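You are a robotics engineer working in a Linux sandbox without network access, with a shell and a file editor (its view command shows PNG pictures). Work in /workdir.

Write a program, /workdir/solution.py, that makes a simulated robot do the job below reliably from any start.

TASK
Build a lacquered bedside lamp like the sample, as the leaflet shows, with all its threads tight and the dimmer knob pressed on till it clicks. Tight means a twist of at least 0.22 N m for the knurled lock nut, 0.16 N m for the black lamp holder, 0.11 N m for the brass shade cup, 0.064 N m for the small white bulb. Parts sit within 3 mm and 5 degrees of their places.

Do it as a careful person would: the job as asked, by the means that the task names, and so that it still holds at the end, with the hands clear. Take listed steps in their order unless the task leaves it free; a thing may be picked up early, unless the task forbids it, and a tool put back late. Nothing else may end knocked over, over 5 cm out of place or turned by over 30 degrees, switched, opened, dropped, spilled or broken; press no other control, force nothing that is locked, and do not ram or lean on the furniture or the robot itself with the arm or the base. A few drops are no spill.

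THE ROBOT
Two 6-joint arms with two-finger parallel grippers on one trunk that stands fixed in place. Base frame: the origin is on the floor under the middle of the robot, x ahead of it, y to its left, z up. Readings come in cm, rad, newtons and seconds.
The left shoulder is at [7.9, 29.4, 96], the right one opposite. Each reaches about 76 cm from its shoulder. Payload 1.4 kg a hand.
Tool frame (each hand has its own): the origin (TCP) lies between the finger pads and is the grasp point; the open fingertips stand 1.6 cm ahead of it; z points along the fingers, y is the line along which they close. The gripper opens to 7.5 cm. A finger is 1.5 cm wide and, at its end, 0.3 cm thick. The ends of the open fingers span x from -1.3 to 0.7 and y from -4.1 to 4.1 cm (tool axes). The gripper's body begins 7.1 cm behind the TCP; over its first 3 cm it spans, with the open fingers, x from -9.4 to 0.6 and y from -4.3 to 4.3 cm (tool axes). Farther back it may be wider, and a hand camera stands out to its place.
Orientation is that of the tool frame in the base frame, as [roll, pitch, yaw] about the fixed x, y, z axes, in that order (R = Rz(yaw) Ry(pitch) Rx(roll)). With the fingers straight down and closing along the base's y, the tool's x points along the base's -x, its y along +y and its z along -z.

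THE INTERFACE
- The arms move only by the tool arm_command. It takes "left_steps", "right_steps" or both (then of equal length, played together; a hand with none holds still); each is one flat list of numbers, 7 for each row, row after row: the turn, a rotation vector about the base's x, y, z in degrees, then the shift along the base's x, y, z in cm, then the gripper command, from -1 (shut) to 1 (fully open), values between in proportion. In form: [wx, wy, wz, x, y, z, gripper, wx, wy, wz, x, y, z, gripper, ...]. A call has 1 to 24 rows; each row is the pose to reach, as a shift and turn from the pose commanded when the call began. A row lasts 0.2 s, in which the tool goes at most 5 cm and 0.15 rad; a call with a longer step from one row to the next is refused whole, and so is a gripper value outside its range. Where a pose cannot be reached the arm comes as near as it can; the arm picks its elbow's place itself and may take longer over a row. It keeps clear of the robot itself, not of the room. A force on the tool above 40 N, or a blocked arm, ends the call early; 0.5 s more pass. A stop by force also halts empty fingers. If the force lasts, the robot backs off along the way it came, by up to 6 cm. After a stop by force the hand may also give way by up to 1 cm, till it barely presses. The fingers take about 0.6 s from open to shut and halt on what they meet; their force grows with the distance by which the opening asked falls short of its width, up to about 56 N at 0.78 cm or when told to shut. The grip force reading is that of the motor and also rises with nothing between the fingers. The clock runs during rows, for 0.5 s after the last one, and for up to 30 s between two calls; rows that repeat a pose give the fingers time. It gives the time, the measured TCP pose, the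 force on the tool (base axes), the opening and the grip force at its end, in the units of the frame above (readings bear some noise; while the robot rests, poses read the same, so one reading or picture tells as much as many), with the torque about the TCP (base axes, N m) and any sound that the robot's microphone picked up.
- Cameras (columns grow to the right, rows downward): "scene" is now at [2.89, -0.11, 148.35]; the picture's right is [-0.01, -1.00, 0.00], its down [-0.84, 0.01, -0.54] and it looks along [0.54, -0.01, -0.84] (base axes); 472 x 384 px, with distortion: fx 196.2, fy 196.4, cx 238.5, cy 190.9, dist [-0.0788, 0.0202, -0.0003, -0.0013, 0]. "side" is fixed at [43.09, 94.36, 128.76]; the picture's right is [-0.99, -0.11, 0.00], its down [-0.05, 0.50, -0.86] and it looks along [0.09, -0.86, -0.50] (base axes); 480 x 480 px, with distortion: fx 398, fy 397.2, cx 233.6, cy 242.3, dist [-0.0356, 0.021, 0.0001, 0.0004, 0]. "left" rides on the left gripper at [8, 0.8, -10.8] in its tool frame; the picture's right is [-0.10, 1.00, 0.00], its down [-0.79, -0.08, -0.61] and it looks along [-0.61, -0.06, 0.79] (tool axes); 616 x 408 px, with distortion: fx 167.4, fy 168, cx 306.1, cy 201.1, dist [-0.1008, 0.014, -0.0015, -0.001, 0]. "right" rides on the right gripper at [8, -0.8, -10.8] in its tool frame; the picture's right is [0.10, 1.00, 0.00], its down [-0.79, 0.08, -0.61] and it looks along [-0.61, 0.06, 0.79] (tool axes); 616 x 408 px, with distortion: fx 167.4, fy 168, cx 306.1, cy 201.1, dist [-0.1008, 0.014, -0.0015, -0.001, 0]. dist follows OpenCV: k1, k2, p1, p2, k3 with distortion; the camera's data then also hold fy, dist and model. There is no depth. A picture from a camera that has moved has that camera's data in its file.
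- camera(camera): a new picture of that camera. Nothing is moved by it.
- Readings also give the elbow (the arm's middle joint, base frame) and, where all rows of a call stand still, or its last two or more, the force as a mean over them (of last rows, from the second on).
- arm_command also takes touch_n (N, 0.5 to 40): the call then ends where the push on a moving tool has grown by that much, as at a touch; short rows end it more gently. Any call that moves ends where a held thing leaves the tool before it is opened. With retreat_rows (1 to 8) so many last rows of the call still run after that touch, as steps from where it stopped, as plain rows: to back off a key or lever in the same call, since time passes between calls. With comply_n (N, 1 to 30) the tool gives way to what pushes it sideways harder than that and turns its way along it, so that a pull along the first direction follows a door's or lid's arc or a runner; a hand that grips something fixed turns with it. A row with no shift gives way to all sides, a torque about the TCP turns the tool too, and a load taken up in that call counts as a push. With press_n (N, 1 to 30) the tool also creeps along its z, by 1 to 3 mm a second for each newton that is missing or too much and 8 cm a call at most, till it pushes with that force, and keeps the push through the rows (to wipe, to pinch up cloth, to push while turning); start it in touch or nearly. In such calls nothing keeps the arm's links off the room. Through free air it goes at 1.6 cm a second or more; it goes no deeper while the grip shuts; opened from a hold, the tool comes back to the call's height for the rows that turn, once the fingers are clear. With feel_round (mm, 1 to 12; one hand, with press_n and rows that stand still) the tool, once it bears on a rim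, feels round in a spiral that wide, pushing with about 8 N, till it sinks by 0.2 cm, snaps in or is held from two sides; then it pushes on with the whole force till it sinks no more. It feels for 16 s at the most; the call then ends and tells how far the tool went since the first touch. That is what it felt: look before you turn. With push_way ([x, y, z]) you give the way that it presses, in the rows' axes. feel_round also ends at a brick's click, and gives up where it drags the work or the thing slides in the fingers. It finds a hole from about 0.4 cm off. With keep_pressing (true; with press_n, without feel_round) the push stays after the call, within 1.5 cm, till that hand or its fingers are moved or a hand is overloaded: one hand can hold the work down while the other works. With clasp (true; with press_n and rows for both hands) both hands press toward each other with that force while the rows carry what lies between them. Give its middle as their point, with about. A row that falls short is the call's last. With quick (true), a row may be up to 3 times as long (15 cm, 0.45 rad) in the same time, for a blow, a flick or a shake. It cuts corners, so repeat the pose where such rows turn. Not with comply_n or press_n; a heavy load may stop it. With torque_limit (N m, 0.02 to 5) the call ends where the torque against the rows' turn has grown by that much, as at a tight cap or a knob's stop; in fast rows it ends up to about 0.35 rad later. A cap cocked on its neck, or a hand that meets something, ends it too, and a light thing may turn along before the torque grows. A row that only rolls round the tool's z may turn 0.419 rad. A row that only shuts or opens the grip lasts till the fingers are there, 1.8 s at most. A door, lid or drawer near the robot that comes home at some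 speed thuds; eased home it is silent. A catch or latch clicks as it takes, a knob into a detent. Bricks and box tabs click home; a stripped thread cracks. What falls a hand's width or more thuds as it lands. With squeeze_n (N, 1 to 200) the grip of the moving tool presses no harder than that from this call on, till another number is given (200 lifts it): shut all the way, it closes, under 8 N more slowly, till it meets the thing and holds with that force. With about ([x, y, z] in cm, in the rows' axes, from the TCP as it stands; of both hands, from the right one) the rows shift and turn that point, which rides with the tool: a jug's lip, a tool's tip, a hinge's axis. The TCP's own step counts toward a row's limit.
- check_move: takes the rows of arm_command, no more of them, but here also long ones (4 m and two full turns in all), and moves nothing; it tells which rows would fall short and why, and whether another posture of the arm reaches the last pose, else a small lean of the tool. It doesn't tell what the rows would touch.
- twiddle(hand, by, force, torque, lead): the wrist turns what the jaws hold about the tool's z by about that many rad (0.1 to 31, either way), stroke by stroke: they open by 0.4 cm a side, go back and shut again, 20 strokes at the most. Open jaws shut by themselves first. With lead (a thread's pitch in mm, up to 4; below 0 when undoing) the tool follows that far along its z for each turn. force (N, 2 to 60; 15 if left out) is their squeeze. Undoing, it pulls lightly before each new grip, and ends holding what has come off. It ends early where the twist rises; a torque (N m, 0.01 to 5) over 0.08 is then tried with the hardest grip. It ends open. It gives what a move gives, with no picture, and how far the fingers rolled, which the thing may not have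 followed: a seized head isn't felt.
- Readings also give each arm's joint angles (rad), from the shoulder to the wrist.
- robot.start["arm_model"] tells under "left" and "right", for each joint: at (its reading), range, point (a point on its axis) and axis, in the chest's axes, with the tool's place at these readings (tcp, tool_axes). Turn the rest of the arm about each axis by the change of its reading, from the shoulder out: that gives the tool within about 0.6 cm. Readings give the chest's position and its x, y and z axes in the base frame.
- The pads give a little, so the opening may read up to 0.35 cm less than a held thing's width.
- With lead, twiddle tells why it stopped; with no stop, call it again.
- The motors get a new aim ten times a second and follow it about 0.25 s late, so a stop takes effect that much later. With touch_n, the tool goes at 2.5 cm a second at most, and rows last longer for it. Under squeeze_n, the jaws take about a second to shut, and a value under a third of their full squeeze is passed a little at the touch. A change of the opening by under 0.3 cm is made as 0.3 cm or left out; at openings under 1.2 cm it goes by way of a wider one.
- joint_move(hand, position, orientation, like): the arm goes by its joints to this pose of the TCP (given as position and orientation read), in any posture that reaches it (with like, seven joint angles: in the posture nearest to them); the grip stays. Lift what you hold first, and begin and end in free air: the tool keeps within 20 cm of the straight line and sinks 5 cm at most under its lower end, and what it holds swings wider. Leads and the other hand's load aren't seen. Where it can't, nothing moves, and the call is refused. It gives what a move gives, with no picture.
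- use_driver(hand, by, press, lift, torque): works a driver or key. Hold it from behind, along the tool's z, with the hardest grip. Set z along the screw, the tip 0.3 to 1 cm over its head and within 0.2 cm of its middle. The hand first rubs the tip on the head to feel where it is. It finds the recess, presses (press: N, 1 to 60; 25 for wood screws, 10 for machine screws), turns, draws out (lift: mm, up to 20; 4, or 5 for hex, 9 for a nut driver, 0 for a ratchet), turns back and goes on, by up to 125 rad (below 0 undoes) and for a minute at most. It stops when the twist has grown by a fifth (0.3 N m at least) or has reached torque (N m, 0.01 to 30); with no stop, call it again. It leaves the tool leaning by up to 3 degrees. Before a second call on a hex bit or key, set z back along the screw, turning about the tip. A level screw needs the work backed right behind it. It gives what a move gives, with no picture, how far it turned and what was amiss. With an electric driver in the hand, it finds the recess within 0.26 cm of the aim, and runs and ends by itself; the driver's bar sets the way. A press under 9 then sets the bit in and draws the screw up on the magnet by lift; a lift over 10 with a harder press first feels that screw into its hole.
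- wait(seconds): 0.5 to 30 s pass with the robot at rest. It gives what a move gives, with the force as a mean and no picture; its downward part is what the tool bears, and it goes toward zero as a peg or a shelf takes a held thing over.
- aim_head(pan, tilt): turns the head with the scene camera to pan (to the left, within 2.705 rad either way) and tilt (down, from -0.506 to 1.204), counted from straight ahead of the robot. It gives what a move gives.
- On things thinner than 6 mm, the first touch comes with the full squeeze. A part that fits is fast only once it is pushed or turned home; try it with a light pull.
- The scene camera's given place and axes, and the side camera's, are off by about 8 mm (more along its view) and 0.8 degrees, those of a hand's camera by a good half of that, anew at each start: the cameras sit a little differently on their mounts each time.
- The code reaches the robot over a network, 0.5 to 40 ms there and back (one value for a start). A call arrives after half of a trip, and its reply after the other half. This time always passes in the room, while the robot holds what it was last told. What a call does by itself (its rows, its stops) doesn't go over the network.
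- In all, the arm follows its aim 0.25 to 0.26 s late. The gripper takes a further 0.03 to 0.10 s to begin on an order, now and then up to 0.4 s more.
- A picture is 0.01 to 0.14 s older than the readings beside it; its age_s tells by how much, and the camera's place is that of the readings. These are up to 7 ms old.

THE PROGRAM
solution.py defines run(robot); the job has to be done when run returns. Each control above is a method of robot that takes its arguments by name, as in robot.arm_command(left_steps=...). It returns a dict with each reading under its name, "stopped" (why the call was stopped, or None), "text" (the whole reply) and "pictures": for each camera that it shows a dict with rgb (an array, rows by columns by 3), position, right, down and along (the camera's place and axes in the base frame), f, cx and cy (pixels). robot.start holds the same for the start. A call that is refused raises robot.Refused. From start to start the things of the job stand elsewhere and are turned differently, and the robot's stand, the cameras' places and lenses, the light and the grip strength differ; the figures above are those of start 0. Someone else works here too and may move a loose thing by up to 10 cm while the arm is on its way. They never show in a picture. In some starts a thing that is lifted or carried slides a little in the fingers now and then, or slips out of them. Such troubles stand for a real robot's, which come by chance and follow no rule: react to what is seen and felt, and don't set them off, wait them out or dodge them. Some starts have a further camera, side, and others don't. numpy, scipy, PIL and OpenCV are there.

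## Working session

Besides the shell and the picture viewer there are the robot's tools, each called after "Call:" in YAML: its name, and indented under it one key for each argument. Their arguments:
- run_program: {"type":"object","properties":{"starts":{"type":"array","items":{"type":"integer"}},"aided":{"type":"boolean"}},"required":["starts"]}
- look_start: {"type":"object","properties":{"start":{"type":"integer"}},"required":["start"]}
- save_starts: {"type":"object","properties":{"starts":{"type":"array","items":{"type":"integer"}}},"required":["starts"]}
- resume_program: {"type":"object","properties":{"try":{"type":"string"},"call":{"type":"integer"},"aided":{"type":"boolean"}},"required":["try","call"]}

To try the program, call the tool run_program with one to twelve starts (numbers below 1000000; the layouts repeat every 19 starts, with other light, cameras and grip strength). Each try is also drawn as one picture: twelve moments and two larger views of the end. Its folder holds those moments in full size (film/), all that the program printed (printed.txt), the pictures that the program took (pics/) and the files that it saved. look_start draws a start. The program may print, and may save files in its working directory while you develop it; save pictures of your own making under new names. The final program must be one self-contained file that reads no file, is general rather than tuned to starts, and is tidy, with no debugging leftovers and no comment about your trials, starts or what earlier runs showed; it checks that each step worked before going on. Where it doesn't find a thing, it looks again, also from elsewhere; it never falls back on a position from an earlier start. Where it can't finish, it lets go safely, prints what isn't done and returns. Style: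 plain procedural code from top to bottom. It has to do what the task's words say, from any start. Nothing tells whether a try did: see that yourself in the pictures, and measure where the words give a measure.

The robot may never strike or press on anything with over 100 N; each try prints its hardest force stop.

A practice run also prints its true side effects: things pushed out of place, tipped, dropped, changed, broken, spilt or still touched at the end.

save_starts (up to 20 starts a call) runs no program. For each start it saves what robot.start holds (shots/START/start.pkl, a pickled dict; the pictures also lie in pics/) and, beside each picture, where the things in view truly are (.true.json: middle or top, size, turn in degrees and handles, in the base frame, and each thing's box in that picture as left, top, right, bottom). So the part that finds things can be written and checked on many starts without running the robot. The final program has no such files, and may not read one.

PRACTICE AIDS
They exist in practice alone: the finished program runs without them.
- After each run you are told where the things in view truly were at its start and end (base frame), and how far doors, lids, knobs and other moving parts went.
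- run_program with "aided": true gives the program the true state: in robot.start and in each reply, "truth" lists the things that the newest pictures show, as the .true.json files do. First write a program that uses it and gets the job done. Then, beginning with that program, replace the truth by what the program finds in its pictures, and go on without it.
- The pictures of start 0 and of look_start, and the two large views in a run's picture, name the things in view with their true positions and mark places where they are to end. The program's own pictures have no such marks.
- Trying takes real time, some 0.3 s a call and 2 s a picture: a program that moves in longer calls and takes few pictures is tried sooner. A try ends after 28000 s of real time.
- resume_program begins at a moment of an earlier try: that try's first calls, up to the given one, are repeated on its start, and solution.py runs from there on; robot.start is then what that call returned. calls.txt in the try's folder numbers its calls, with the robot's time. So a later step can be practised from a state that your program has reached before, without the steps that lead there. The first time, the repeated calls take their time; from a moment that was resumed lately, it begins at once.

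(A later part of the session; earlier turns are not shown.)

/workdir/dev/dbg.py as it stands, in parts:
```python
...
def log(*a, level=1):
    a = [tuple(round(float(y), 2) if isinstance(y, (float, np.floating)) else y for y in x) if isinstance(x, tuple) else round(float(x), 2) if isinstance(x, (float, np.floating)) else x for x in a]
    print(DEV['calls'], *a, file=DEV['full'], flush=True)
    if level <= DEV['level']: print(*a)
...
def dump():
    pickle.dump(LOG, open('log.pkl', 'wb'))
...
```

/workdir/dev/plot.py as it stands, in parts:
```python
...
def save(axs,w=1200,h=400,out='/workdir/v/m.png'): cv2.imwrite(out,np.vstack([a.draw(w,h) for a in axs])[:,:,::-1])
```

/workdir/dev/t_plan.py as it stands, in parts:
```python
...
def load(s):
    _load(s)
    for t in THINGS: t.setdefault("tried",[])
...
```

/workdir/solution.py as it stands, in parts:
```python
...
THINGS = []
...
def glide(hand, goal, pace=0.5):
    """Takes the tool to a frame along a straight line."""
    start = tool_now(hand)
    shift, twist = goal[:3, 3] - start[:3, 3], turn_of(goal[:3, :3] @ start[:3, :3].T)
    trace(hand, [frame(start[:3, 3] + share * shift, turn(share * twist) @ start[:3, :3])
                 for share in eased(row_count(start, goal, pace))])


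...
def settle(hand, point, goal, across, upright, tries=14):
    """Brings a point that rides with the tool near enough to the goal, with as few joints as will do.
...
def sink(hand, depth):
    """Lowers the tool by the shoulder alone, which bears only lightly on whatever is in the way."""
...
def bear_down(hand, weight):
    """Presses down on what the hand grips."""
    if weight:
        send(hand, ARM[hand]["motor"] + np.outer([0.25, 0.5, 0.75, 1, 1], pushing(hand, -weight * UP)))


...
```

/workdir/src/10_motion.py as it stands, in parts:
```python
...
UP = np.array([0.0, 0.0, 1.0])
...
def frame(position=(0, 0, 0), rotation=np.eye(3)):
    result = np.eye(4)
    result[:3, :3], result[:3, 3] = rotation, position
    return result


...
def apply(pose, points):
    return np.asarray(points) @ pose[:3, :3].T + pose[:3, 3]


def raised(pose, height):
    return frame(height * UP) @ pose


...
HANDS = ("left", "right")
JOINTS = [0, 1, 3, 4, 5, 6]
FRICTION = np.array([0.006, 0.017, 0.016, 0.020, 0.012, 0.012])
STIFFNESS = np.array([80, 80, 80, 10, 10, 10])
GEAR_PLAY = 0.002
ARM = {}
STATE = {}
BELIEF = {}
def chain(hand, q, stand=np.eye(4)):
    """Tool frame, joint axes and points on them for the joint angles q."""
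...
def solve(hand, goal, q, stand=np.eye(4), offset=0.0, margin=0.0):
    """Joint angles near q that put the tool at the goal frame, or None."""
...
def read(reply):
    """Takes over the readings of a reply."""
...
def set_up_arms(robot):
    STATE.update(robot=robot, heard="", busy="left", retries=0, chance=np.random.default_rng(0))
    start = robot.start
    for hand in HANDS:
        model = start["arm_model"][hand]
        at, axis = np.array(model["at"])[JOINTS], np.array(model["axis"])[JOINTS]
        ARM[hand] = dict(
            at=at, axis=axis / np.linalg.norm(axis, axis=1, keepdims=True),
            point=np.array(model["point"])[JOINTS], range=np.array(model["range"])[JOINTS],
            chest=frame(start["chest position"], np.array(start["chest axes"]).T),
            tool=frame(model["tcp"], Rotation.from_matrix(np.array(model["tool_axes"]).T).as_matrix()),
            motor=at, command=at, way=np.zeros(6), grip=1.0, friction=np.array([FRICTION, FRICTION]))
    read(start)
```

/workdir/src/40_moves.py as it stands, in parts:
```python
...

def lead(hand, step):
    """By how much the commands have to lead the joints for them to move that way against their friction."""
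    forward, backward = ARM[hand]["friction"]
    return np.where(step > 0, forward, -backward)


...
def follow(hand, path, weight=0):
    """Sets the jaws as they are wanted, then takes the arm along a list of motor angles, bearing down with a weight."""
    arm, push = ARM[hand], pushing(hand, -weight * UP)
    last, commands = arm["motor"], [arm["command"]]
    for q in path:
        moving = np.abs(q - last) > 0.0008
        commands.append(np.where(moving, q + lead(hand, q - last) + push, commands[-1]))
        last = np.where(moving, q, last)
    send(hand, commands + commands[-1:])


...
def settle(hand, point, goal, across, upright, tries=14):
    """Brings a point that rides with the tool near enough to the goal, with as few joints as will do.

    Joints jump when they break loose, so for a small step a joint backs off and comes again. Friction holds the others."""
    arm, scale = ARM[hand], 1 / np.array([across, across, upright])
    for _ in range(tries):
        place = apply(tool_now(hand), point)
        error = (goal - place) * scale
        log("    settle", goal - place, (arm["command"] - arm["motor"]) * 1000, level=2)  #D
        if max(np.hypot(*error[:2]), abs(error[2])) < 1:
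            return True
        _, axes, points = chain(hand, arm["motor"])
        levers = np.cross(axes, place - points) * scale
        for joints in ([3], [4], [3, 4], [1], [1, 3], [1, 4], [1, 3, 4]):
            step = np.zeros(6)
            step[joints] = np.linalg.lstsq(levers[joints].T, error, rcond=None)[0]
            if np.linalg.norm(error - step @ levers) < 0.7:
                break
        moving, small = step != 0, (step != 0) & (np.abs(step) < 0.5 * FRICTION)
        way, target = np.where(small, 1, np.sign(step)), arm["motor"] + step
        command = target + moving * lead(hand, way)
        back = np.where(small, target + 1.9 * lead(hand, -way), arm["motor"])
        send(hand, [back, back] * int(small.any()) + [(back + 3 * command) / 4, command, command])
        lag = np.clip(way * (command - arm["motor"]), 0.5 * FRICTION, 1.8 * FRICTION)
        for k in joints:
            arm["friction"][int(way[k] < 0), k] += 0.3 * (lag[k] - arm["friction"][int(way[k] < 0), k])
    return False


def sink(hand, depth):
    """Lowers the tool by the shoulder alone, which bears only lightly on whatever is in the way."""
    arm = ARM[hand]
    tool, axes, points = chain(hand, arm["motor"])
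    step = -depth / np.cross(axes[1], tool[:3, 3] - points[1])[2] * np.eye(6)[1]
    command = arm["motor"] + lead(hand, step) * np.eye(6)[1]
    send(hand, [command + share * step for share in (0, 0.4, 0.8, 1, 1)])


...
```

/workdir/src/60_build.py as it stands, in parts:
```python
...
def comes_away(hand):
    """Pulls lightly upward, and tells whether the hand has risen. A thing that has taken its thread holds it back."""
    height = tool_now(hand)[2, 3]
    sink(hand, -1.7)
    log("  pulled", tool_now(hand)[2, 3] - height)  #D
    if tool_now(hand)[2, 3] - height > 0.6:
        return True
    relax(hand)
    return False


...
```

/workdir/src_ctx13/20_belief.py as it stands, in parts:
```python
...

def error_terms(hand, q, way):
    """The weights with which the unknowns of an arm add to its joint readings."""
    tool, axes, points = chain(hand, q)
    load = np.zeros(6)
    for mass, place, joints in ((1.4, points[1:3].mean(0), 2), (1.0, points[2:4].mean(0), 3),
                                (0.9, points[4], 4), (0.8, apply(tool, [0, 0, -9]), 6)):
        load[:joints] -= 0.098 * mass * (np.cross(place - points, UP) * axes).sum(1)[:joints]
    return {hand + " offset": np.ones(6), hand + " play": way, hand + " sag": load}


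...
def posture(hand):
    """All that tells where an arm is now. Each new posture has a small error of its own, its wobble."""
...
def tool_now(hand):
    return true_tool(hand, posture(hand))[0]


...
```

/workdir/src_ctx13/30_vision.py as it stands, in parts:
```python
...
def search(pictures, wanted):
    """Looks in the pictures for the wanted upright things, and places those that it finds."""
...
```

View /workdir/v/m.png

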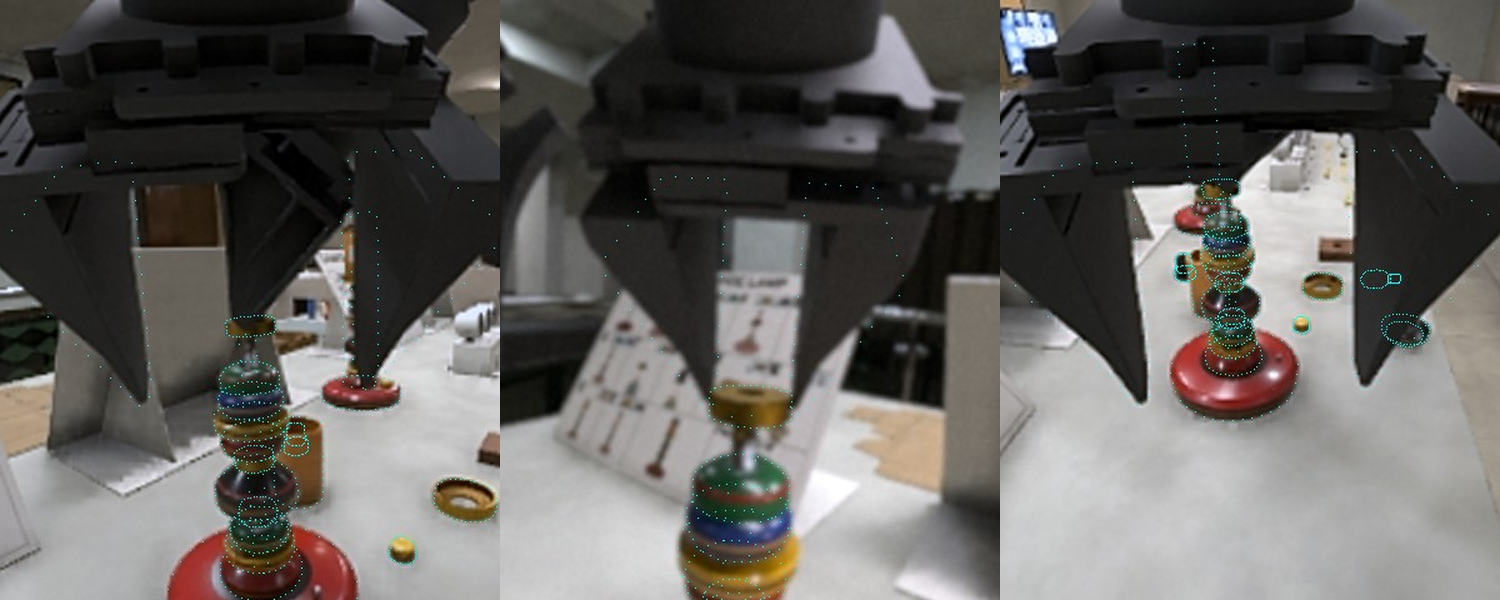

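```bash
cd /workdir; cat > dev/t_fric.py <<'EOF'
import pickle,numpy as np,sys,re,glob
np.set_printoptions(precision=0,suppress=True,linewidth=220)
exec(open('/workdir/src/10_motion.py').read())
J=[0,1,3,4,5,6]
out={}
for d in sys.argv[1:]:
    cks=sorted(glob.glob(d+'/ck*.pkl'),key=lambda f:int(re.search(r'ck(\d+)',f).group(1)))
    if not cks: continue
    A=pickle.load(open(cks[-1],'rb'))[0]; ARM.update(A)
    L=pickle.load(open(d+'/log.pkl','rb'))
    for hand in HANDS:
        def motor(r):
            R=Rotation.from_euler('xyz',r[hand+'_orientation']).as_matrix()
            c=np.array(r[hand+'_joint angles'])[J]
            m=solve(hand,frame(r[hand+'_position'],R),c)
            return c if m is None else m
        last=None; rows=[]
        for k,(c,name,kw,r,cmd) in enumerate(L[:-1]):
            if name=='arm_command' and hand+'_steps' in kw:
                m=motor(r); nxt=L[k+1][4][hand]
                if last is not None and not r['stopped']: rows.append((c,len(kw[hand+'_steps'])//7,m-last,nxt-m,m,cmd[hand],nxt,r['t']))
                last=m
        out[d,hand]=rows
        mv=np.array([r[2] for r in rows]); lag=np.array([r[3] for r in rows])*1000
        f=[np.median(lag[mv[:,j]>0.06,j]) for j in range(6)]; b=[-np.median(lag[mv[:,j]<-0.06,j]) for j in range(6)]
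        print(d[5:].ljust(13),hand[0],'fwd',np.array(f),'back',np.array(b),'| learnt',A[hand]['friction'][0]*1000,A[hand]['friction'][1]*1000)
pickle.dump(out,open('/tmp/fric.pkl','wb'))
EOF
python3 dev/t_fric.py runs/034_start* runs/031_start* runs/033_start* 2>&1
```

```text
034_start0    l fwd [ 6. 20. 13. 19. 20. 19.] back [ 8. 24. 21. 18. 29. 30.] | learnt [ 6. 18. 16. 20. 13. 12.] [ 6. 21. 16. 22. 14. 12.]
034_start0    r fwd [ 7. 20. 14. 14. 11.  8.] back [ 5. 20. 22. 18. 11.  8.] | learnt [ 6. 18. 16. 16. 11. 12.] [ 6. 17. 16. 20. 12. 12.]
034_start12   l fwd [ 5. 20. 15. 16. 12. 11.] back [ 8. 24. 23. 20. 14. 12.] | learnt [ 6. 19. 16. 18. 13. 12.] [ 6. 18. 16. 21. 13. 12.]
034_start12   r fwd [ 5. 19. 13. 18. 18. 24.] back [ 5. 20. 21. 10. 19. 16.] | learnt [ 6. 22. 16. 15. 13. 12.] [ 6. 17. 16. 15. 10. 12.]
034_start13   l fwd [ 9. 20. 14. 13. 13. 11.] back [ 6. 20. 20. 19. 11.  8.] | learnt [ 6. 18. 16. 16. 13. 12.] [ 6. 19. 16. 25. 13. 12.]
034_start13   r fwd [ 7. 19. 13. 16. 13. 13.] back [ 8. 20. 21. 19. 14. 13.] | learnt [ 6. 21. 16. 17. 12. 12.] [ 6. 17. 16. 22. 12. 12.]
034_start2    l fwd [ 7. 18. 16. 13. 14.  9.] back [ 7. 22. 22. 19. 15.  9.] | learnt [ 6. 19. 16. 12. 12. 12.] [ 6. 17. 16. 19. 16. 12.]
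034_start2    r fwd [ 4. 19. 13. 20. 21. 23.] back [  6.  20.  24. -22.  17.  18.] | learnt [ 6. 18. 16. 13. 12. 12.] [ 6. 17. 16. 16. 12. 12.]
034_start3    l fwd [ 6. 19. 16. 15. 14.  9.] back [ 6. 21. 22. 21. 11. 10.] | learnt [ 6. 22. 16. 16. 13. 12.] [ 6. 17. 16. 19. 13. 12.]
034_start3    r fwd [ 3. 20. 13. 13. 23. 18.] back [ 6. 20. 25. 19. 17. 14.] | learnt [ 6. 21. 16. 17. 13. 12.] [ 6. 17. 16. 20. 12. 12.]
034_start6    l fwd [ 5. 16. 14. 17. 14. 14.] back [ 5. 19. 23. 18. 13. 14.] | learnt [ 6. 21. 16. 15. 16. 12.] [ 6. 18. 16. 22.  9. 12.]
034_start6    r fwd [ 4. 19. 13. 15. 22. 15.] back [ 8. 20. 19. 11. 19. 17.] | learnt [ 6. 18. 16. 11. 12. 12.] [ 6. 17. 16. 24. 12. 12.]
034_start7    l fwd [ 6. 22. 14. 18. 14. 10.] back [ 5. 23. 26. 19. 16. 12.] | learnt [ 6. 28. 16. 19. 14. 12.] [ 6. 20. 16. 20. 15. 12.]
034_start7    r fwd [ 3. 20. 15. 18. 20. 23.] back [ 8. 24. 20. 19. 19. 21.] | learnt [ 6. 21. 16. 15. 11. 12.] [ 6. 17. 16. 22. 11. 12.]
034_start8    l fwd [ 8. 18. 13. 19. 13. 12.] back [ 7. 22. 22. 18. 11. 10.] | learnt [ 6. 18. 16. 19. 14. 12.] [ 6. 17. 16. 19. 12. 12.]
034_start8    r fwd [ 4. 19. 15. 16. 23. 17.] back [ 8. 20. 23. 15. 18. 14.] | learnt [ 6. 17. 16. 16. 13. 12.] [ 6. 17. 16. 19. 12. 12.]
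031_start100  l fwd [ 4. 25. 15. 17. 18. 14.] back [ 6. 24. 23. 21. 21. 14.] | learnt [ 6. 30. 16. 20. 13. 12.] [ 6. 22. 16. 21. 14. 12.]
031_start100  r fwd [ 4. 23. 13. 20. 17. 18.] back [ 9. 21. 23. 15. 19. 20.] | learnt [ 6. 22. 16. 21. 10. 12.] [ 6. 22. 16. 20. 12. 12.]
031_start102  l fwd [ 5. 19. 15. 20. 14. 12.] back [ 8. 25. 23. 18. 15. 11.] | learnt [ 6. 12. 16. 20. 13. 12.] [ 6. 17. 16. 20. 15. 12.]
031_start102  r fwd [ 8. 22. 12. 24. 21. 17.] back [ 6. 24. 27. 12. 18. 18.] | learnt [ 6. 20. 16. 24. 12. 12.] [ 6. 27. 16. 17. 10. 12.]
031_start104  l fwd [ 5. 21. 13. 15. 13.  8.] back [ 7. 21. 21. 21. 15. 10.] | learnt [ 6. 21. 16. 15. 14. 12.] [ 6. 26. 16. 24. 15. 12.]
031_start104  r fwd [ 6. 18. 16. 14. 20. 19.] back [ 6. 24. 20. 17. 19. 18.] | learnt [ 6. 13. 16. 12.  8. 12.] [ 6. 27. 16. 27. 13. 12.]
031_start105  l fwd [ 5. 19. 14. 15. 13. 10.] back [ 6. 21. 24. 15. 16. 11.] | learnt [ 6. 24. 16. 16. 12. 12.] [ 6. 17. 16. 17. 15. 12.]
031_start105  r fwd [ 4. 16. 17. 15. 26. 18.] back [ 7. 25. 21. 18. 19. 21.] | learnt [ 6. 13. 16. 17. 10. 12.] [ 6. 27. 16. 24. 13. 12.]
031_start108  l fwd [ 7. 22. 13. 12. 12. 11.] back [ 7. 22. 21. 18. 13.  7.] | learnt [ 6. 20. 16. 16. 12. 12.] [ 6. 24. 16. 30. 10. 12.]
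031_start108  r fwd [ 5. 22. 10. 26. 24. 18.] back [ 7. 20. 26. 16. 19. 18.] | learnt [ 6. 21. 16. 27. 12. 12.] [ 6. 24. 16. 18. 14. 12.]
031_start109  l fwd [ 8. 18. 12. 15. 15. 13.] back [ 6. 20. 21. 15. 14. 11.] | learnt [ 6. 18. 16. 22. 12. 12.] [ 6. 17. 16. 15. 11. 12.]
031_start109  r fwd [ 3. 20. 10. 17. 19. 15.] back [ 8. 24. 23.  2. 17. 18.] | learnt [ 6. 21. 16. 17.  9. 12.] [ 6. 27. 16. 21. 13. 12.]
031_start110  l fwd [ 7. 21. 17. 17. 21. 15.] back [ 8. 25. 20. 17. 23. 18.] | learnt [ 6. 18. 16. 13. 12. 12.] [ 6. 26. 16. 22. 11. 12.]
031_start110  r fwd [ 6. 23. 12. 18. 10. 13.] back [ 7. 23. 22. 19. 10. 12.] | learnt [ 6. 21. 16. 22.  9. 12.] [ 6. 21. 16. 24. 11. 12.]
031_start111  l fwd [ 8. 20. 15. 13. 14.  9.] back [ 8. 25. 23. 19. 12. 10.] | learnt [ 6. 17. 16. 16. 14. 12.] [ 6. 19. 16. 23. 12. 12.]
031_start111  r fwd [ 4. 21. 12. 21. 21. 16.] back [ 8. 22. 22. 19. 21. 17.] | learnt [ 6. 24. 16. 23. 10. 12.] [ 6. 26. 16. 19. 15. 12.]
031_start112  l fwd [ 7. 23. 15. 13. 12.  9.] back [ 7. 23. 25. 18. 14.  8.] | learnt [ 6. 23. 16. 16. 15. 12.] [ 6. 29. 16. 16. 14. 12.]
031_start112  r fwd [ 5. 20. 15. 17. 19. 18.] back [ 6. 22. 19. 23. 20. 18.] | learnt [ 6. 17. 16. 17. 15. 12.] [ 6. 27. 16. 27. 12. 12.]
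031_start113  l fwd [ 5. 18. 13. 15. 17. 14.] back [ 5. 19. 20. 16. 16. 14.] | learnt [ 6. 22. 16. 15. 13. 12.] [ 6. 24. 16. 18. 13. 12.]
031_start113  r fwd [ 5. 21. 15. 17. 19. 16.] back [ 4. 23. 20. 17. 14. 16.] | learnt [ 6. 22. 16. 19.  9. 12.] [ 6. 28. 16. 16.  8. 12.]
031_start95   l fwd [ 6. 20. 14. 18. 18. 19.] back [ 9. 24. 22. 18. 22. 21.] | learnt [ 6. 17. 16. 22. 12. 12.] [ 6. 25. 16. 17. 13. 12.]
031_start95   r fwd [ 5. 26. 12. 20. 13. 15.] back [ 7. 22. 25. 18. 20. 15.] | learnt [ 6. 23. 16. 15.  9. 12.] [ 6. 24. 16. 27. 12. 12.]
031_start98   l fwd [ 5. 19. 14. 17. 13. 10.] back [ 6. 20. 22. 20. 12. 11.] | learnt [ 6. 20. 16. 21. 12. 12.] [ 6. 18. 16. 19. 14. 12.]
031_start98   r fwd [ 3. 19. 12. 23. 20. 17.] back [ 8. 24. 27. 15. 17. 18.] | learnt [ 6. 15. 16. 20. 10. 12.] [ 6. 26. 16. 28. 12. 12.]
033_start0    l fwd [ 6. 22. 11. 20. 21. 18.] back [ 9. 22. 24. 18. 22. 16.] | learnt [ 6. 20. 16. 16. 15. 12.] [ 6. 25. 16. 24. 12. 12.]
033_start0    r fwd [ 6. 20. 12. 14. 12.  8.] back [ 5. 20. 21. 17. 11.  8.] | learnt [ 6. 12. 16. 20. 10. 12.] [ 6. 17. 16. 23. 11. 12.]
033_start12   l fwd [ 5. 22. 14. 18. 11. 12.] back [ 6. 23. 27. 20. 13. 13.] | learnt [ 6. 20. 16. 19. 12. 12.] [ 6. 20. 16. 18. 15. 12.]
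033_start12   r fwd [ 7. 20. 12. 21. 27. 15.] back [ 5. 19. 23. 13. 21. 19.] | learnt [ 6. 14. 16. 19. 13. 12.] [ 6. 18. 16. 19. 12. 12.]
033_start13   l fwd [ 7. 20. 15. 14. 12. 10.] back [ 7. 24. 18. 18. 11.  9.] | learnt [ 6. 16. 16. 12. 11. 12.] [ 6. 17. 16. 26. 14. 12.]
033_start13   r fwd [ 8. 21. 13. 22. 27. 19.] back [ 6. 21. 25. 17. 21. 19.] | learnt [ 6. 21. 16. 15. 14. 12.] [ 6. 17. 16. 22. 12. 12.]
033_start15   l fwd [ 6. 20. 17. 17. 23. 19.] back [ 9. 26. 22. 18. 25. 15.] | learnt [ 6. 17. 16. 13. 12. 12.] [ 6. 17. 16. 25.  9. 12.]
033_start15   r fwd [ 6. 19. 12. 16.  8. 13.] back [ 5. 18. 22. 20. 11. 13.] | learnt [ 6. 17. 16. 20. 12. 12.] [ 6. 17. 16. 20. 12. 12.]
033_start18   l fwd [ 4. 17. 14. 21. 18. 16.] back [ 6. 23. 24.  9. 27. 16.] | learnt [ 6. 12. 16. 17. 12. 12.] [ 6. 17. 16. 19. 12. 12.]
033_start18   r fwd [ 6. 19. 16. 10. 11. 12.] back [ 5. 14. 17. 16.  9. 12.] | learnt [ 6. 17. 16. 20. 12. 12.] [ 6. 17. 16. 20. 12. 12.]
033_start2    l fwd [ 7. 19. 15. 16. 14. 10.] back [ 8. 22. 23. 20. 15. 10.] | learnt [ 6. 19. 16. 16. 12. 12.] [ 6. 17. 16. 21. 14. 12.]
033_start2    r fwd [ 6. 21. 13. 23. 25. 24.] back [ 6. 21. 24.  6. 17. 20.] | learnt [ 6. 17. 16. 14. 10. 12.] [ 6. 17. 16. 19. 12. 12.]
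033_start3    l fwd [ 6. 18. 16. 15. 11. 11.] back [ 5. 22. 21. 20. 13. 10.] | learnt [ 6. 18. 16. 20. 16. 12.] [ 6. 17. 16. 19. 14. 12.]
033_start3    r fwd [ 6. 21. 15. 20. 24. 14.] back [ 7. 22. 24. 17. 22. 16.] | learnt [ 6. 23. 16. 18. 13. 12.] [ 6. 23. 16. 21. 16. 12.]
033_start6    l fwd [ 5. 18. 14. 15. 13. 13.] back [ 6. 20. 19. 18. 14. 13.] | learnt [ 6. 19. 16. 13. 12. 12.] [ 6. 19. 16. 18. 12. 12.]
033_start6    r fwd [ 7. 19. 13. 17. 25. 15.] back [ 7. 21. 21. 14. 20. 16.] | learnt [ 6. 17. 16. 14. 10. 12.] [ 6. 17. 16. 18. 14. 12.]
033_start7    l fwd [ 7. 17. 14. 18. 14. 12.] back [ 5. 21. 21. 19. 16. 13.] | learnt [ 6. 21. 16. 15. 15. 12.] [ 6. 19. 16. 20. 12. 12.]
033_start7    r fwd [ 4. 19. 13. 20. 17. 14.] back [10. 24. 22. 14. 23. 20.] | learnt [ 6. 20. 16. 17. 12. 12.] [ 6. 28. 16. 19. 11. 12.]
033_start8    l fwd [ 8. 18. 13. 18. 15. 13.] back [ 4. 22. 24. 19. 10.  9.] | learnt [ 6. 20. 16. 17. 16. 12.] [ 6. 20. 16. 22. 11. 12.]
033_start8    r fwd [ 6. 20. 11. 18. 29. 17.] back [ 7. 14. 24. 14. 18. 18.] | learnt [ 6. 14. 16. 11. 12. 12.] [ 6. 17. 16. 22. 12. 12.]
```

```bash
cd /workdir; cat > dev/t_fric2.py <<'EOF'
import pickle,numpy as np,glob
from PIL import Image, ImageDraw
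np.set_printoptions(precision=1,suppress=True,linewidth=220)
exec(open('/workdir/src/10_motion.py').read())
ARM.update(pickle.load(open(sorted(glob.glob('runs/034_start13/ck*.pkl'))[0],'rb'))[0])
out=pickle.load(open('/tmp/fric.pkl','rb'))
R=[]
for (d,hand),rows in out.items():
    for c,n,mv,lag,m,c0,c1,t in rows:
        tool,axes,pts=chain(hand,m)
        load=np.zeros(6)
        for mass, place, joints in ((1.4, pts[1:3].mean(0), 2), (1.0, pts[2:4].mean(0), 3),(0.9, pts[4], 4), (0.8, apply(tool, [0, 0, -9]), 6)):
            load[:joints] -= 0.098 * mass * (np.cross(place - pts, UP) * axes).sum(1)[:joints]
        R.append((n,*mv,*lag,*load,*m,t))
R=np.array(R); pickle.dump(R,open('/tmp/R.pkl','wb'))
n,mv,lag,load=R[:,0],R[:,1:7]*1000,R[:,7:13]*1000,R[:,13:19]
print(len(R))
for j in (1,2,3):
  print('joint',j)
  edges=np.percentile(np.abs(load[:,j]),[0,10,25,45,65,80,90,97,100])
  for sg in (1,-1):
    for a,b in zip(edges,edges[1:]):
        s=(np.abs(load[:,j])>=a)&(np.abs(load[:,j])<b)
        big=s&(sg*mv[:,j]>25)&(sg*lag[:,j]>0)&(n<=8)
        stuck=s&(np.abs(mv[:,j])<6)&(sg*lag[:,j]>5)
        if big.sum()>3: print('  ',sg,f'load {a:.1f}-{b:.1f}',big.sum(),'lag pct',np.percentile(sg*lag[big,j],[5,25,50,75,95]))
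EOF
python3 dev/t_fric2.py
```

```text
19634
joint 1
   1 load 1.8-7.7 226 lag pct [ 8.7 12.9 14.9 17.4 20.6]
   1 load 7.7-9.0 165 lag pct [13.  16.1 18.2 20.1 22.8]
   1 load 9.0-10.1 263 lag pct [14.8 17.5 19.9 21.7 23.8]
   1 load 10.1-11.1 240 lag pct [15.1 18.8 20.9 23.1 27.3]
   1 load 11.1-11.8 128 lag pct [16.2 20.4 21.9 23.9 27.3]
   1 load 11.8-12.4 52 lag pct [14.4 18.2 20.8 23.9 26.8]
   1 load 12.4-13.6 50 lag pct [17.8 21.5 24.1 26.5 28.3]
   1 load 13.6-15.7 51 lag pct [12.1 23.3 27.1 30.7 39.3]
   -1 load 1.8-7.7 165 lag pct [13.6 17.1 19.9 21.8 26.2]
   -1 load 7.7-9.0 142 lag pct [19.5 22.1 24.4 27.  29.8]
   -1 load 9.0-10.1 299 lag pct [18.7 21.1 23.6 26.6 29.5]
   -1 load 10.1-11.1 172 lag pct [19.5 22.6 25.8 28.1 32.4]
   -1 load 11.1-11.8 73 lag pct [19.5 21.4 26.6 29.6 32.1]
   -1 load 11.8-12.4 21 lag pct [22.4 28.3 29.5 31.6 36.4]
   -1 load 12.4-13.6 41 lag pct [26.8 29.3 31.  33.5 37. ]
   -1 load 13.6-15.7 38 lag pct [24.9 28.3 31.1 33.9 42.2]
joint 2
   1 load 2.2-4.7 39 lag pct [ 2.5  6.9  9.5 11.4 13.6]
   1 load 4.7-6.1 159 lag pct [ 4.7  9.1 12.2 15.1 19.7]
   1 load 6.1-6.4 519 lag pct [ 7.1 11.2 14.1 16.8 50.2]
   1 load 6.4-6.5 227 lag pct [ 8.2 12.2 15.2 17.9 22.5]
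   1 load 6.5-6.6 167 lag pct [ 6.2 11.  14.9 18.1 24.4]
   1 load 6.6-6.7 108 lag pct [ 4.8 12.  15.9 20.9 25.3]
   1 load 6.7-6.8 113 lag pct [ 7.  11.7 15.4 19.  23.4]
   1 load 6.8-7.2 36 lag pct [ 3.3  7.3 14.6 16.9 21.3]
   -1 load 2.2-4.7 38 lag pct [12.6 15.2 17.  18.3 23. ]
   -1 load 4.7-6.1 84 lag pct [ 8.1 14.8 18.9 21.9 27.8]
   -1 load 6.1-6.4 369 lag pct [17.2 21.5 23.9 26.6 30.1]
   -1 load 6.4-6.5 204 lag pct [15.9 20.5 23.8 26.4 31.5]
   -1 load 6.5-6.6 55 lag pct [16.9 21.3 24.1 29.4 37.5]
   -1 load 6.6-6.7 19 lag pct [14.1 18.  20.6 24.8 31.3]
   -1 load 6.7-6.8 30 lag pct [17.9 21.9 25.3 29.5 37.6]
   -1 load 6.8-7.2 18 lag pct [17.2 21.2 23.6 27.8 44.7]
joint 3
   1 load 0.0-1.1 89 lag pct [ 7.1 11.4 14.7 18.6 31.8]
   1 load 1.1-1.2 105 lag pct [ 7.5 12.3 15.9 19.6 24.2]
   1 load 1.2-1.3 140 lag pct [ 4.5 11.2 14.6 17.9 24.1]
   1 load 1.3-1.4 62 lag pct [ 5.1 10.6 17.2 19.8 25.6]
   1 load 1.4-1.6 328 lag pct [10.7 17.6 23.1 27.9 38.5]
   1 load 1.6-1.7 388 lag pct [10.4 19.9 25.2 29.4 39.7]
   1 load 1.7-1.7 87 lag pct [12.5 18.3 23.8 27.1 37.1]
   1 load 1.7-1.8 6 lag pct [15.3 15.7 20.  23.6 24.2]
   -1 load 0.0-1.1 130 lag pct [ 5.4 11.6 15.7 20.5 25. ]
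   -1 load 1.1-1.2 223 lag pct [10.5 15.9 19.5 23.7 28.4]
   -1 load 1.2-1.3 305 lag pct [10.3 15.8 20.1 24.3 29.7]
   -1 load 1.3-1.4 275 lag pct [10.7 15.9 19.4 23.4 29.2]
   -1 load 1.4-1.6 233 lag pct [ 6.8 15.6 19.8 24.3 30.5]
   -1 load 1.6-1.7 545 lag pct [ 3.5  9.3 14.2 20.1 26.6]
   -1 load 1.7-1.7 249 lag pct [ 3.5  9.7 14.3 18.5 24. ]
   -1 load 1.7-1.8 15 lag pct [ 7.4 13.6 19.2 26.8 34.7]
```

```bash
cd /workdir; awk '$1>=633 && $1<=665' runs/034_start13/full.txt | cut -c1-200; python3 - <<'EOF'
from PIL import Image
d='/workdir/runs/034_start13/'
ims=[Image.open(d+f) for f in ('o0504r.jpg','o0633r.jpg','o0635r.jpg')]
W=Image.new('RGB',(1500,600))
for k,i in enumerate(ims):
    W.paste(i.crop((416,130,816,610)).resize((500,600),Image.LANCZOS),(500*k,0))
W.save('/workdir/v/m.png')
EOF
```

```text
633     follow nut 10 0.44 0.44 [-0.   -0.    1.   -0.03 -0.01  0.  ]
633   hover (0.66, 26) 0.41 0.28 [-0.14 -0.02] 1.0
635     follow nut 10 0.28 0.37 [-0.   -0.    1.   -0.56 -0.2   0.  ]
635   MOVED nut 10 0.28 0.37 [-0.56 -0.2   0.  ] [-0. -0.  1.]
635   low (0.61, 24) [0.   0.02]
635     settle [-0.93 -0.02 -1.32] [ -0.67  36.02 -17.95  -0.56  10.72   9.96]
636     settle [-0.82 -0.02 -1.29] [-0.6  31.67  2.82 55.25  3.31 -0.13]
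637     settle [-0.72 -0.04 -1.3 ] [-0.06 32.27 13.77 41.46 -0.36  0.31]
638     settle [-0.72  0.22 -1.28] [ 2.4  30.97 19.12 41.63  2.19  0.38]
639     settle [-0.67  0.25 -1.28] [ 0.89 38.2   7.59 49.54  1.25  1.43]
640     settle [-0.66  0.08 -1.25] [ -1.39  45.35  -5.73  58.82 -20.52  -1.63]
641     settle [-0.64  0.09 -1.28] [ 0.4  41.69  5.19 49.55 -0.04  1.02]
642     settle [-0.7   0.07 -1.29] [-0.78 45.35 -3.68 60.82  0.3  -0.01]
643     settle [-0.73  0.04 -1.27] [-0.83 44.86 -3.05 62.5  -1.54 -0.64]
644     settle [-0.67 -0.02 -1.13] [ 0.61 41.5  -0.21 58.49  6.3   0.56]
645     settle [-0.62 -0.09 -1.04] [-1.3  41.94 -1.39 56.93  1.94 -0.76]
646     settle [-0.59 -0.13 -0.97] [-0.62 35.94 11.5  46.4  19.67 -0.27]
647     settle [-0.57 -0.12 -0.96] [-0.94 36.87  9.17 47.13 23.52  0.84]
648     settle [-0.55 -0.06 -0.98] [ 0.34 35.7  13.93 41.74 25.78  0.39]
649     settle [-0.73 -0.02 -1.69] [ 0.37 41.71  0.31 52.08  1.82 -1.12]
650     settle [-0.72 -0.03 -1.59] [-0.69 52.79 -4.81 56.71  0.95  0.9 ]
651     settle [-0.7  -0.05 -1.5 ] [-0.26 51.4  -4.02 56.37  1.81 -0.18]
652     settle [-0.72 -0.14 -1.51] [-1.14 49.85 -0.28 53.39 21.9  -0.78]
653     settle [-0.73 -0.16 -1.51] [-1.76 48.97  1.17 52.98 27.32  0.17]
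654     settle [-0.72 -0.15 -1.48] [-1.04 51.39 -4.9  58.06 29.73  0.62]
655     settle [-0.71 -0.05 -1.46] [-0.41 45.42  6.97 49.16 26.66  0.5 ]
656     settle [-0.74  0.06 -1.21] [ 0.82 25.95 40.04 31.3  23.51 -0.58]
657     settle [-0.71  0.08 -1.16] [ 0.55 37.57  8.95 52.18  2.56 -0.21]
658     settle [-0.71  0.07 -1.18] [-0.98 37.49 11.08 50.54  1.66  0.78]
659     settle [-0.71  0.02 -1.17] [-0.85 43.3  -1.68 59.91 -0.61 -0.59]
660     settle [-0.68  0.03 -1.13] [ 0.83 44.74 -4.82 61.74  1.6   0.58]
661     settle [-0.65  0.05 -1.13] [ 1.11 39.78  6.47 51.47 -0.75 -0.51]
662     settle [-0.62  0.04 -0.93] [ 1.81 17.51 49.82 22.92  3.54  0.19]
665   width 0.0
665 TROUBLE nut 10 1118.7 the fingers did not shut on the nut
```

View /workdir/v/m.png

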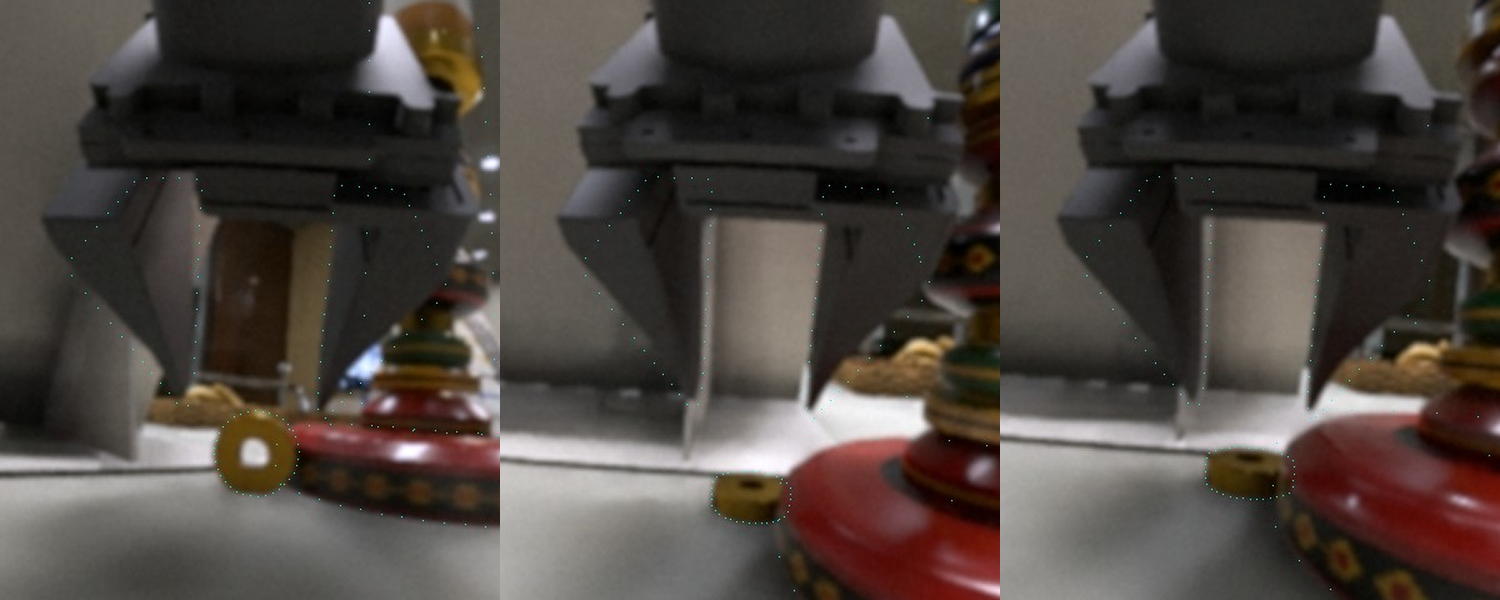

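```bash
cd /workdir; python3 - <<'EOF'
p='src/10_motion.py'; s=open(p).read()
s=s.replace('''FRICTION = np.array([0.006, 0.017, 0.016, 0.020, 0.012, 0.012])
''','''# How far each joint trails its command, going forward and going back; the shoulder as when it bears 10 N m.
FRICTION = np.array([[0.006, 0.020, 0.016, 0.020, 0.012, 0.012], [0.006, 0.025, 0.016, 0.020, 0.012, 0.012]])
''')
s=s.replace('''friction=np.array([FRICTION, FRICTION]))''','''friction=np.ones((2, 6)))''')
open(p,'w').write(s)

p='src/20_belief.py'; s=open(p).read()
s=s.replace('''def error_terms(hand, q, way):
    """The weights with which the unknowns of an arm add to its joint readings."""
    tool, axes, points = chain(hand, q)
''','''def joint_loads(hand, q):
    """The torques that an arm's own weight puts on its joints."""
    tool, axes, points = chain(hand, q)
''')
s=s.replace('''    return {hand + " offset": np.ones(6), hand + " play": way, hand + " sag": load}
''','''    return load


def error_terms(hand, q, way):
    """The weights with which the unknowns of an arm add to its joint readings."""
    return {hand + " offset": np.ones(6), hand + " play": way, hand + " sag": joint_loads(hand, q)}
''')
open(p,'w').write(s)

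p='src/40_moves.py'; s=open(p).read()
s=s.replace('''def lead(hand, step):
    """By how much the commands have to lead the joints for them to move that way against their friction."""
    forward, backward = ARM[hand]["friction"]
    return np.where(step > 0, forward, -backward)
''','''def usual_friction(hand, q):
    """How far the joints usually trail their commands in a posture. The shoulder's friction grows with its load."""
    return FRICTION * [1, 0.4 + 0.06 * abs(joint_loads(hand, q)[1]), 1, 1, 1, 1]


def lead(hand, q, step):
    """By how much the commands have to lead the joints for them to move that way against their friction."""
    forward, backward = ARM[hand]["friction"] * usual_friction(hand, q)
    return np.where(step > 0, forward, -backward)
''')
s=s.replace("q + lead(hand, q - last) + push","q + lead(hand, q, q - last) + push")
s=s.replace('''(np.abs(step) < 0.5 * FRICTION)''','''(np.abs(step) < 0.5 * FRICTION[0])''')
s=s.replace('''        command = target + moving * lead(hand, way)
        back = np.where(small, target + 1.9 * lead(hand, -way), arm["motor"])
''','''        command = target + moving * lead(hand, target, way)
        back = np.where(small, target + 1.9 * lead(hand, target, -way), arm["motor"])
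''')
s=s.replace('''        lag = np.clip(way * (command - arm["motor"]), 0.5 * FRICTION, 1.8 * FRICTION)
        for k in joints:
            arm["friction"][int(way[k] < 0), k] += 0.3 * (lag[k] - arm["friction"][int(way[k] < 0), k])
''','''        shares = way * (command - arm["motor"]) / usual_friction(hand, target)
        for k in joints:
            entry = int(way[k] < 0), k
            arm["friction"][entry] += 0.3 * (np.clip(shares[entry], *((0.8, 1.3) if k == 1 else (0.5, 1.8))) - arm["friction"][entry])
''')
s=s.replace('''    command = arm["motor"] + lead(hand, step) * np.eye(6)[1]''','''    command = arm["motor"] + lead(hand, arm["motor"], step) * np.eye(6)[1]''')
open(p,'w').write(s)
p='src/60_build.py'; s=open(p).read()
s=s.replace('''    if tool_now(hand)[2, 3] - height > 0.6:''','''    if tool_now(hand)[2, 3] - height > 0.65:''')
open(p,'w').write(s)
EOF
grep -n "lead(\|FRICTION\|\"friction\"" src/*.py dev/dbg.py dev/off.py
```

```text
src/10_motion.py:63:FRICTION = np.array([[0.006, 0.020, 0.016, 0.020, 0.012, 0.012], [0.006, 0.025, 0.016, 0.020, 0.012, 0.012]])
src/40_moves.py:48:    return FRICTION * [1, 0.4 + 0.06 * abs(joint_loads(hand, q)[1]), 1, 1, 1, 1]
src/40_moves.py:51:def lead(hand, q, step):
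src/40_moves.py:53:    forward, backward = ARM[hand]["friction"] * usual_friction(hand, q)
src/40_moves.py:69:        commands.append(np.where(moving, q + lead(hand, q, q - last) + push, commands[-1]))
src/40_moves.py:134:        moving, small = step != 0, (step != 0) & (np.abs(step) < 0.5 * FRICTION[0])
src/40_moves.py:136:        command = target + moving * lead(hand, target, way)
src/40_moves.py:137:        back = np.where(small, target + 1.9 * lead(hand, target, -way), arm["motor"])
src/40_moves.py:142:            arm["friction"][entry] += 0.3 * (np.clip(shares[entry], *((0.8, 1.3) if k == 1 else (0.5, 1.8))) - arm["friction"][entry])
src/40_moves.py:151:    command = arm["motor"] + lead(hand, arm["motor"], step) * np.eye(6)[1]
```

```bash
cd /workdir; sed -i 's/FRICTION = np.array(\[\[0.006, 0.020, 0.016, 0.020, 0.012, 0.012\], \[0.006, 0.025, 0.016, 0.020, 0.012, 0.012\]\])/FRICTION = np.array([[0.006, 0.020, 0.015, 0.020, 0.012, 0.012], [0.006, 0.025, 0.020, 0.020, 0.012, 0.012]])/' src/10_motion.py; grep -n "^FRICTION" src/10_motion.py; python3 dev/build.py dev/m5.py; cat > /tmp/t.py <<'EOF'
import pickle,glob,numpy as np,os
os.chdir('/tmp')
src=open('/workdir/solution.py').read()
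exec(src)
a,b,t,s=pickle.load(open('/workdir/runs/034_start13/ck312.pkl','rb'))
ARM.update(a);BELIEF.update(b);THINGS[:]=t;STATE.update(s)
for h in HANDS: ARM[h]['friction']=np.ones((2,6))
def send(hand,commands,**o):
    ARM[hand]['command']=commands[-1]; ARM[hand]['motor']=commands[-1]-lead(hand,commands[-1],commands[-1]-ARM[hand]['motor'])*(np.abs(commands[-1]-ARM[hand]['motor'])>0.004)
h='left'
print(usual_friction(h,ARM[h]['motor'])*1000, joint_loads(h,ARM[h]['motor']))
print(settle(h,np.zeros(3),tool_now(h)[:3,3]+[0.3,0.2,0.5],0.05,0.15), ARM[h]['friction'])
glide(h,raised(tool_now(h),3)); sink(h,1); bear_down(h,10); print(ARM[h]['command'])
EOF
python3 /tmp/t.py
```

```text
63:FRICTION = np.array([[0.006, 0.020, 0.015, 0.020, 0.012, 0.012], [0.006, 0.025, 0.020, 0.020, 0.012, 0.012]])
[[ 6.   18.87 15.   20.   12.   12.  ]
 [ 6.   23.58 20.   20.   12.   12.  ]] [0.   9.06 6.54 1.19 0.02 0.02]
True [[1. 1. 1. 1. 1. 1.]
 [1. 1. 1. 1. 1. 1.]]
[ 0.42  0.34  1.65  0.68  1.36 -0.36]
```

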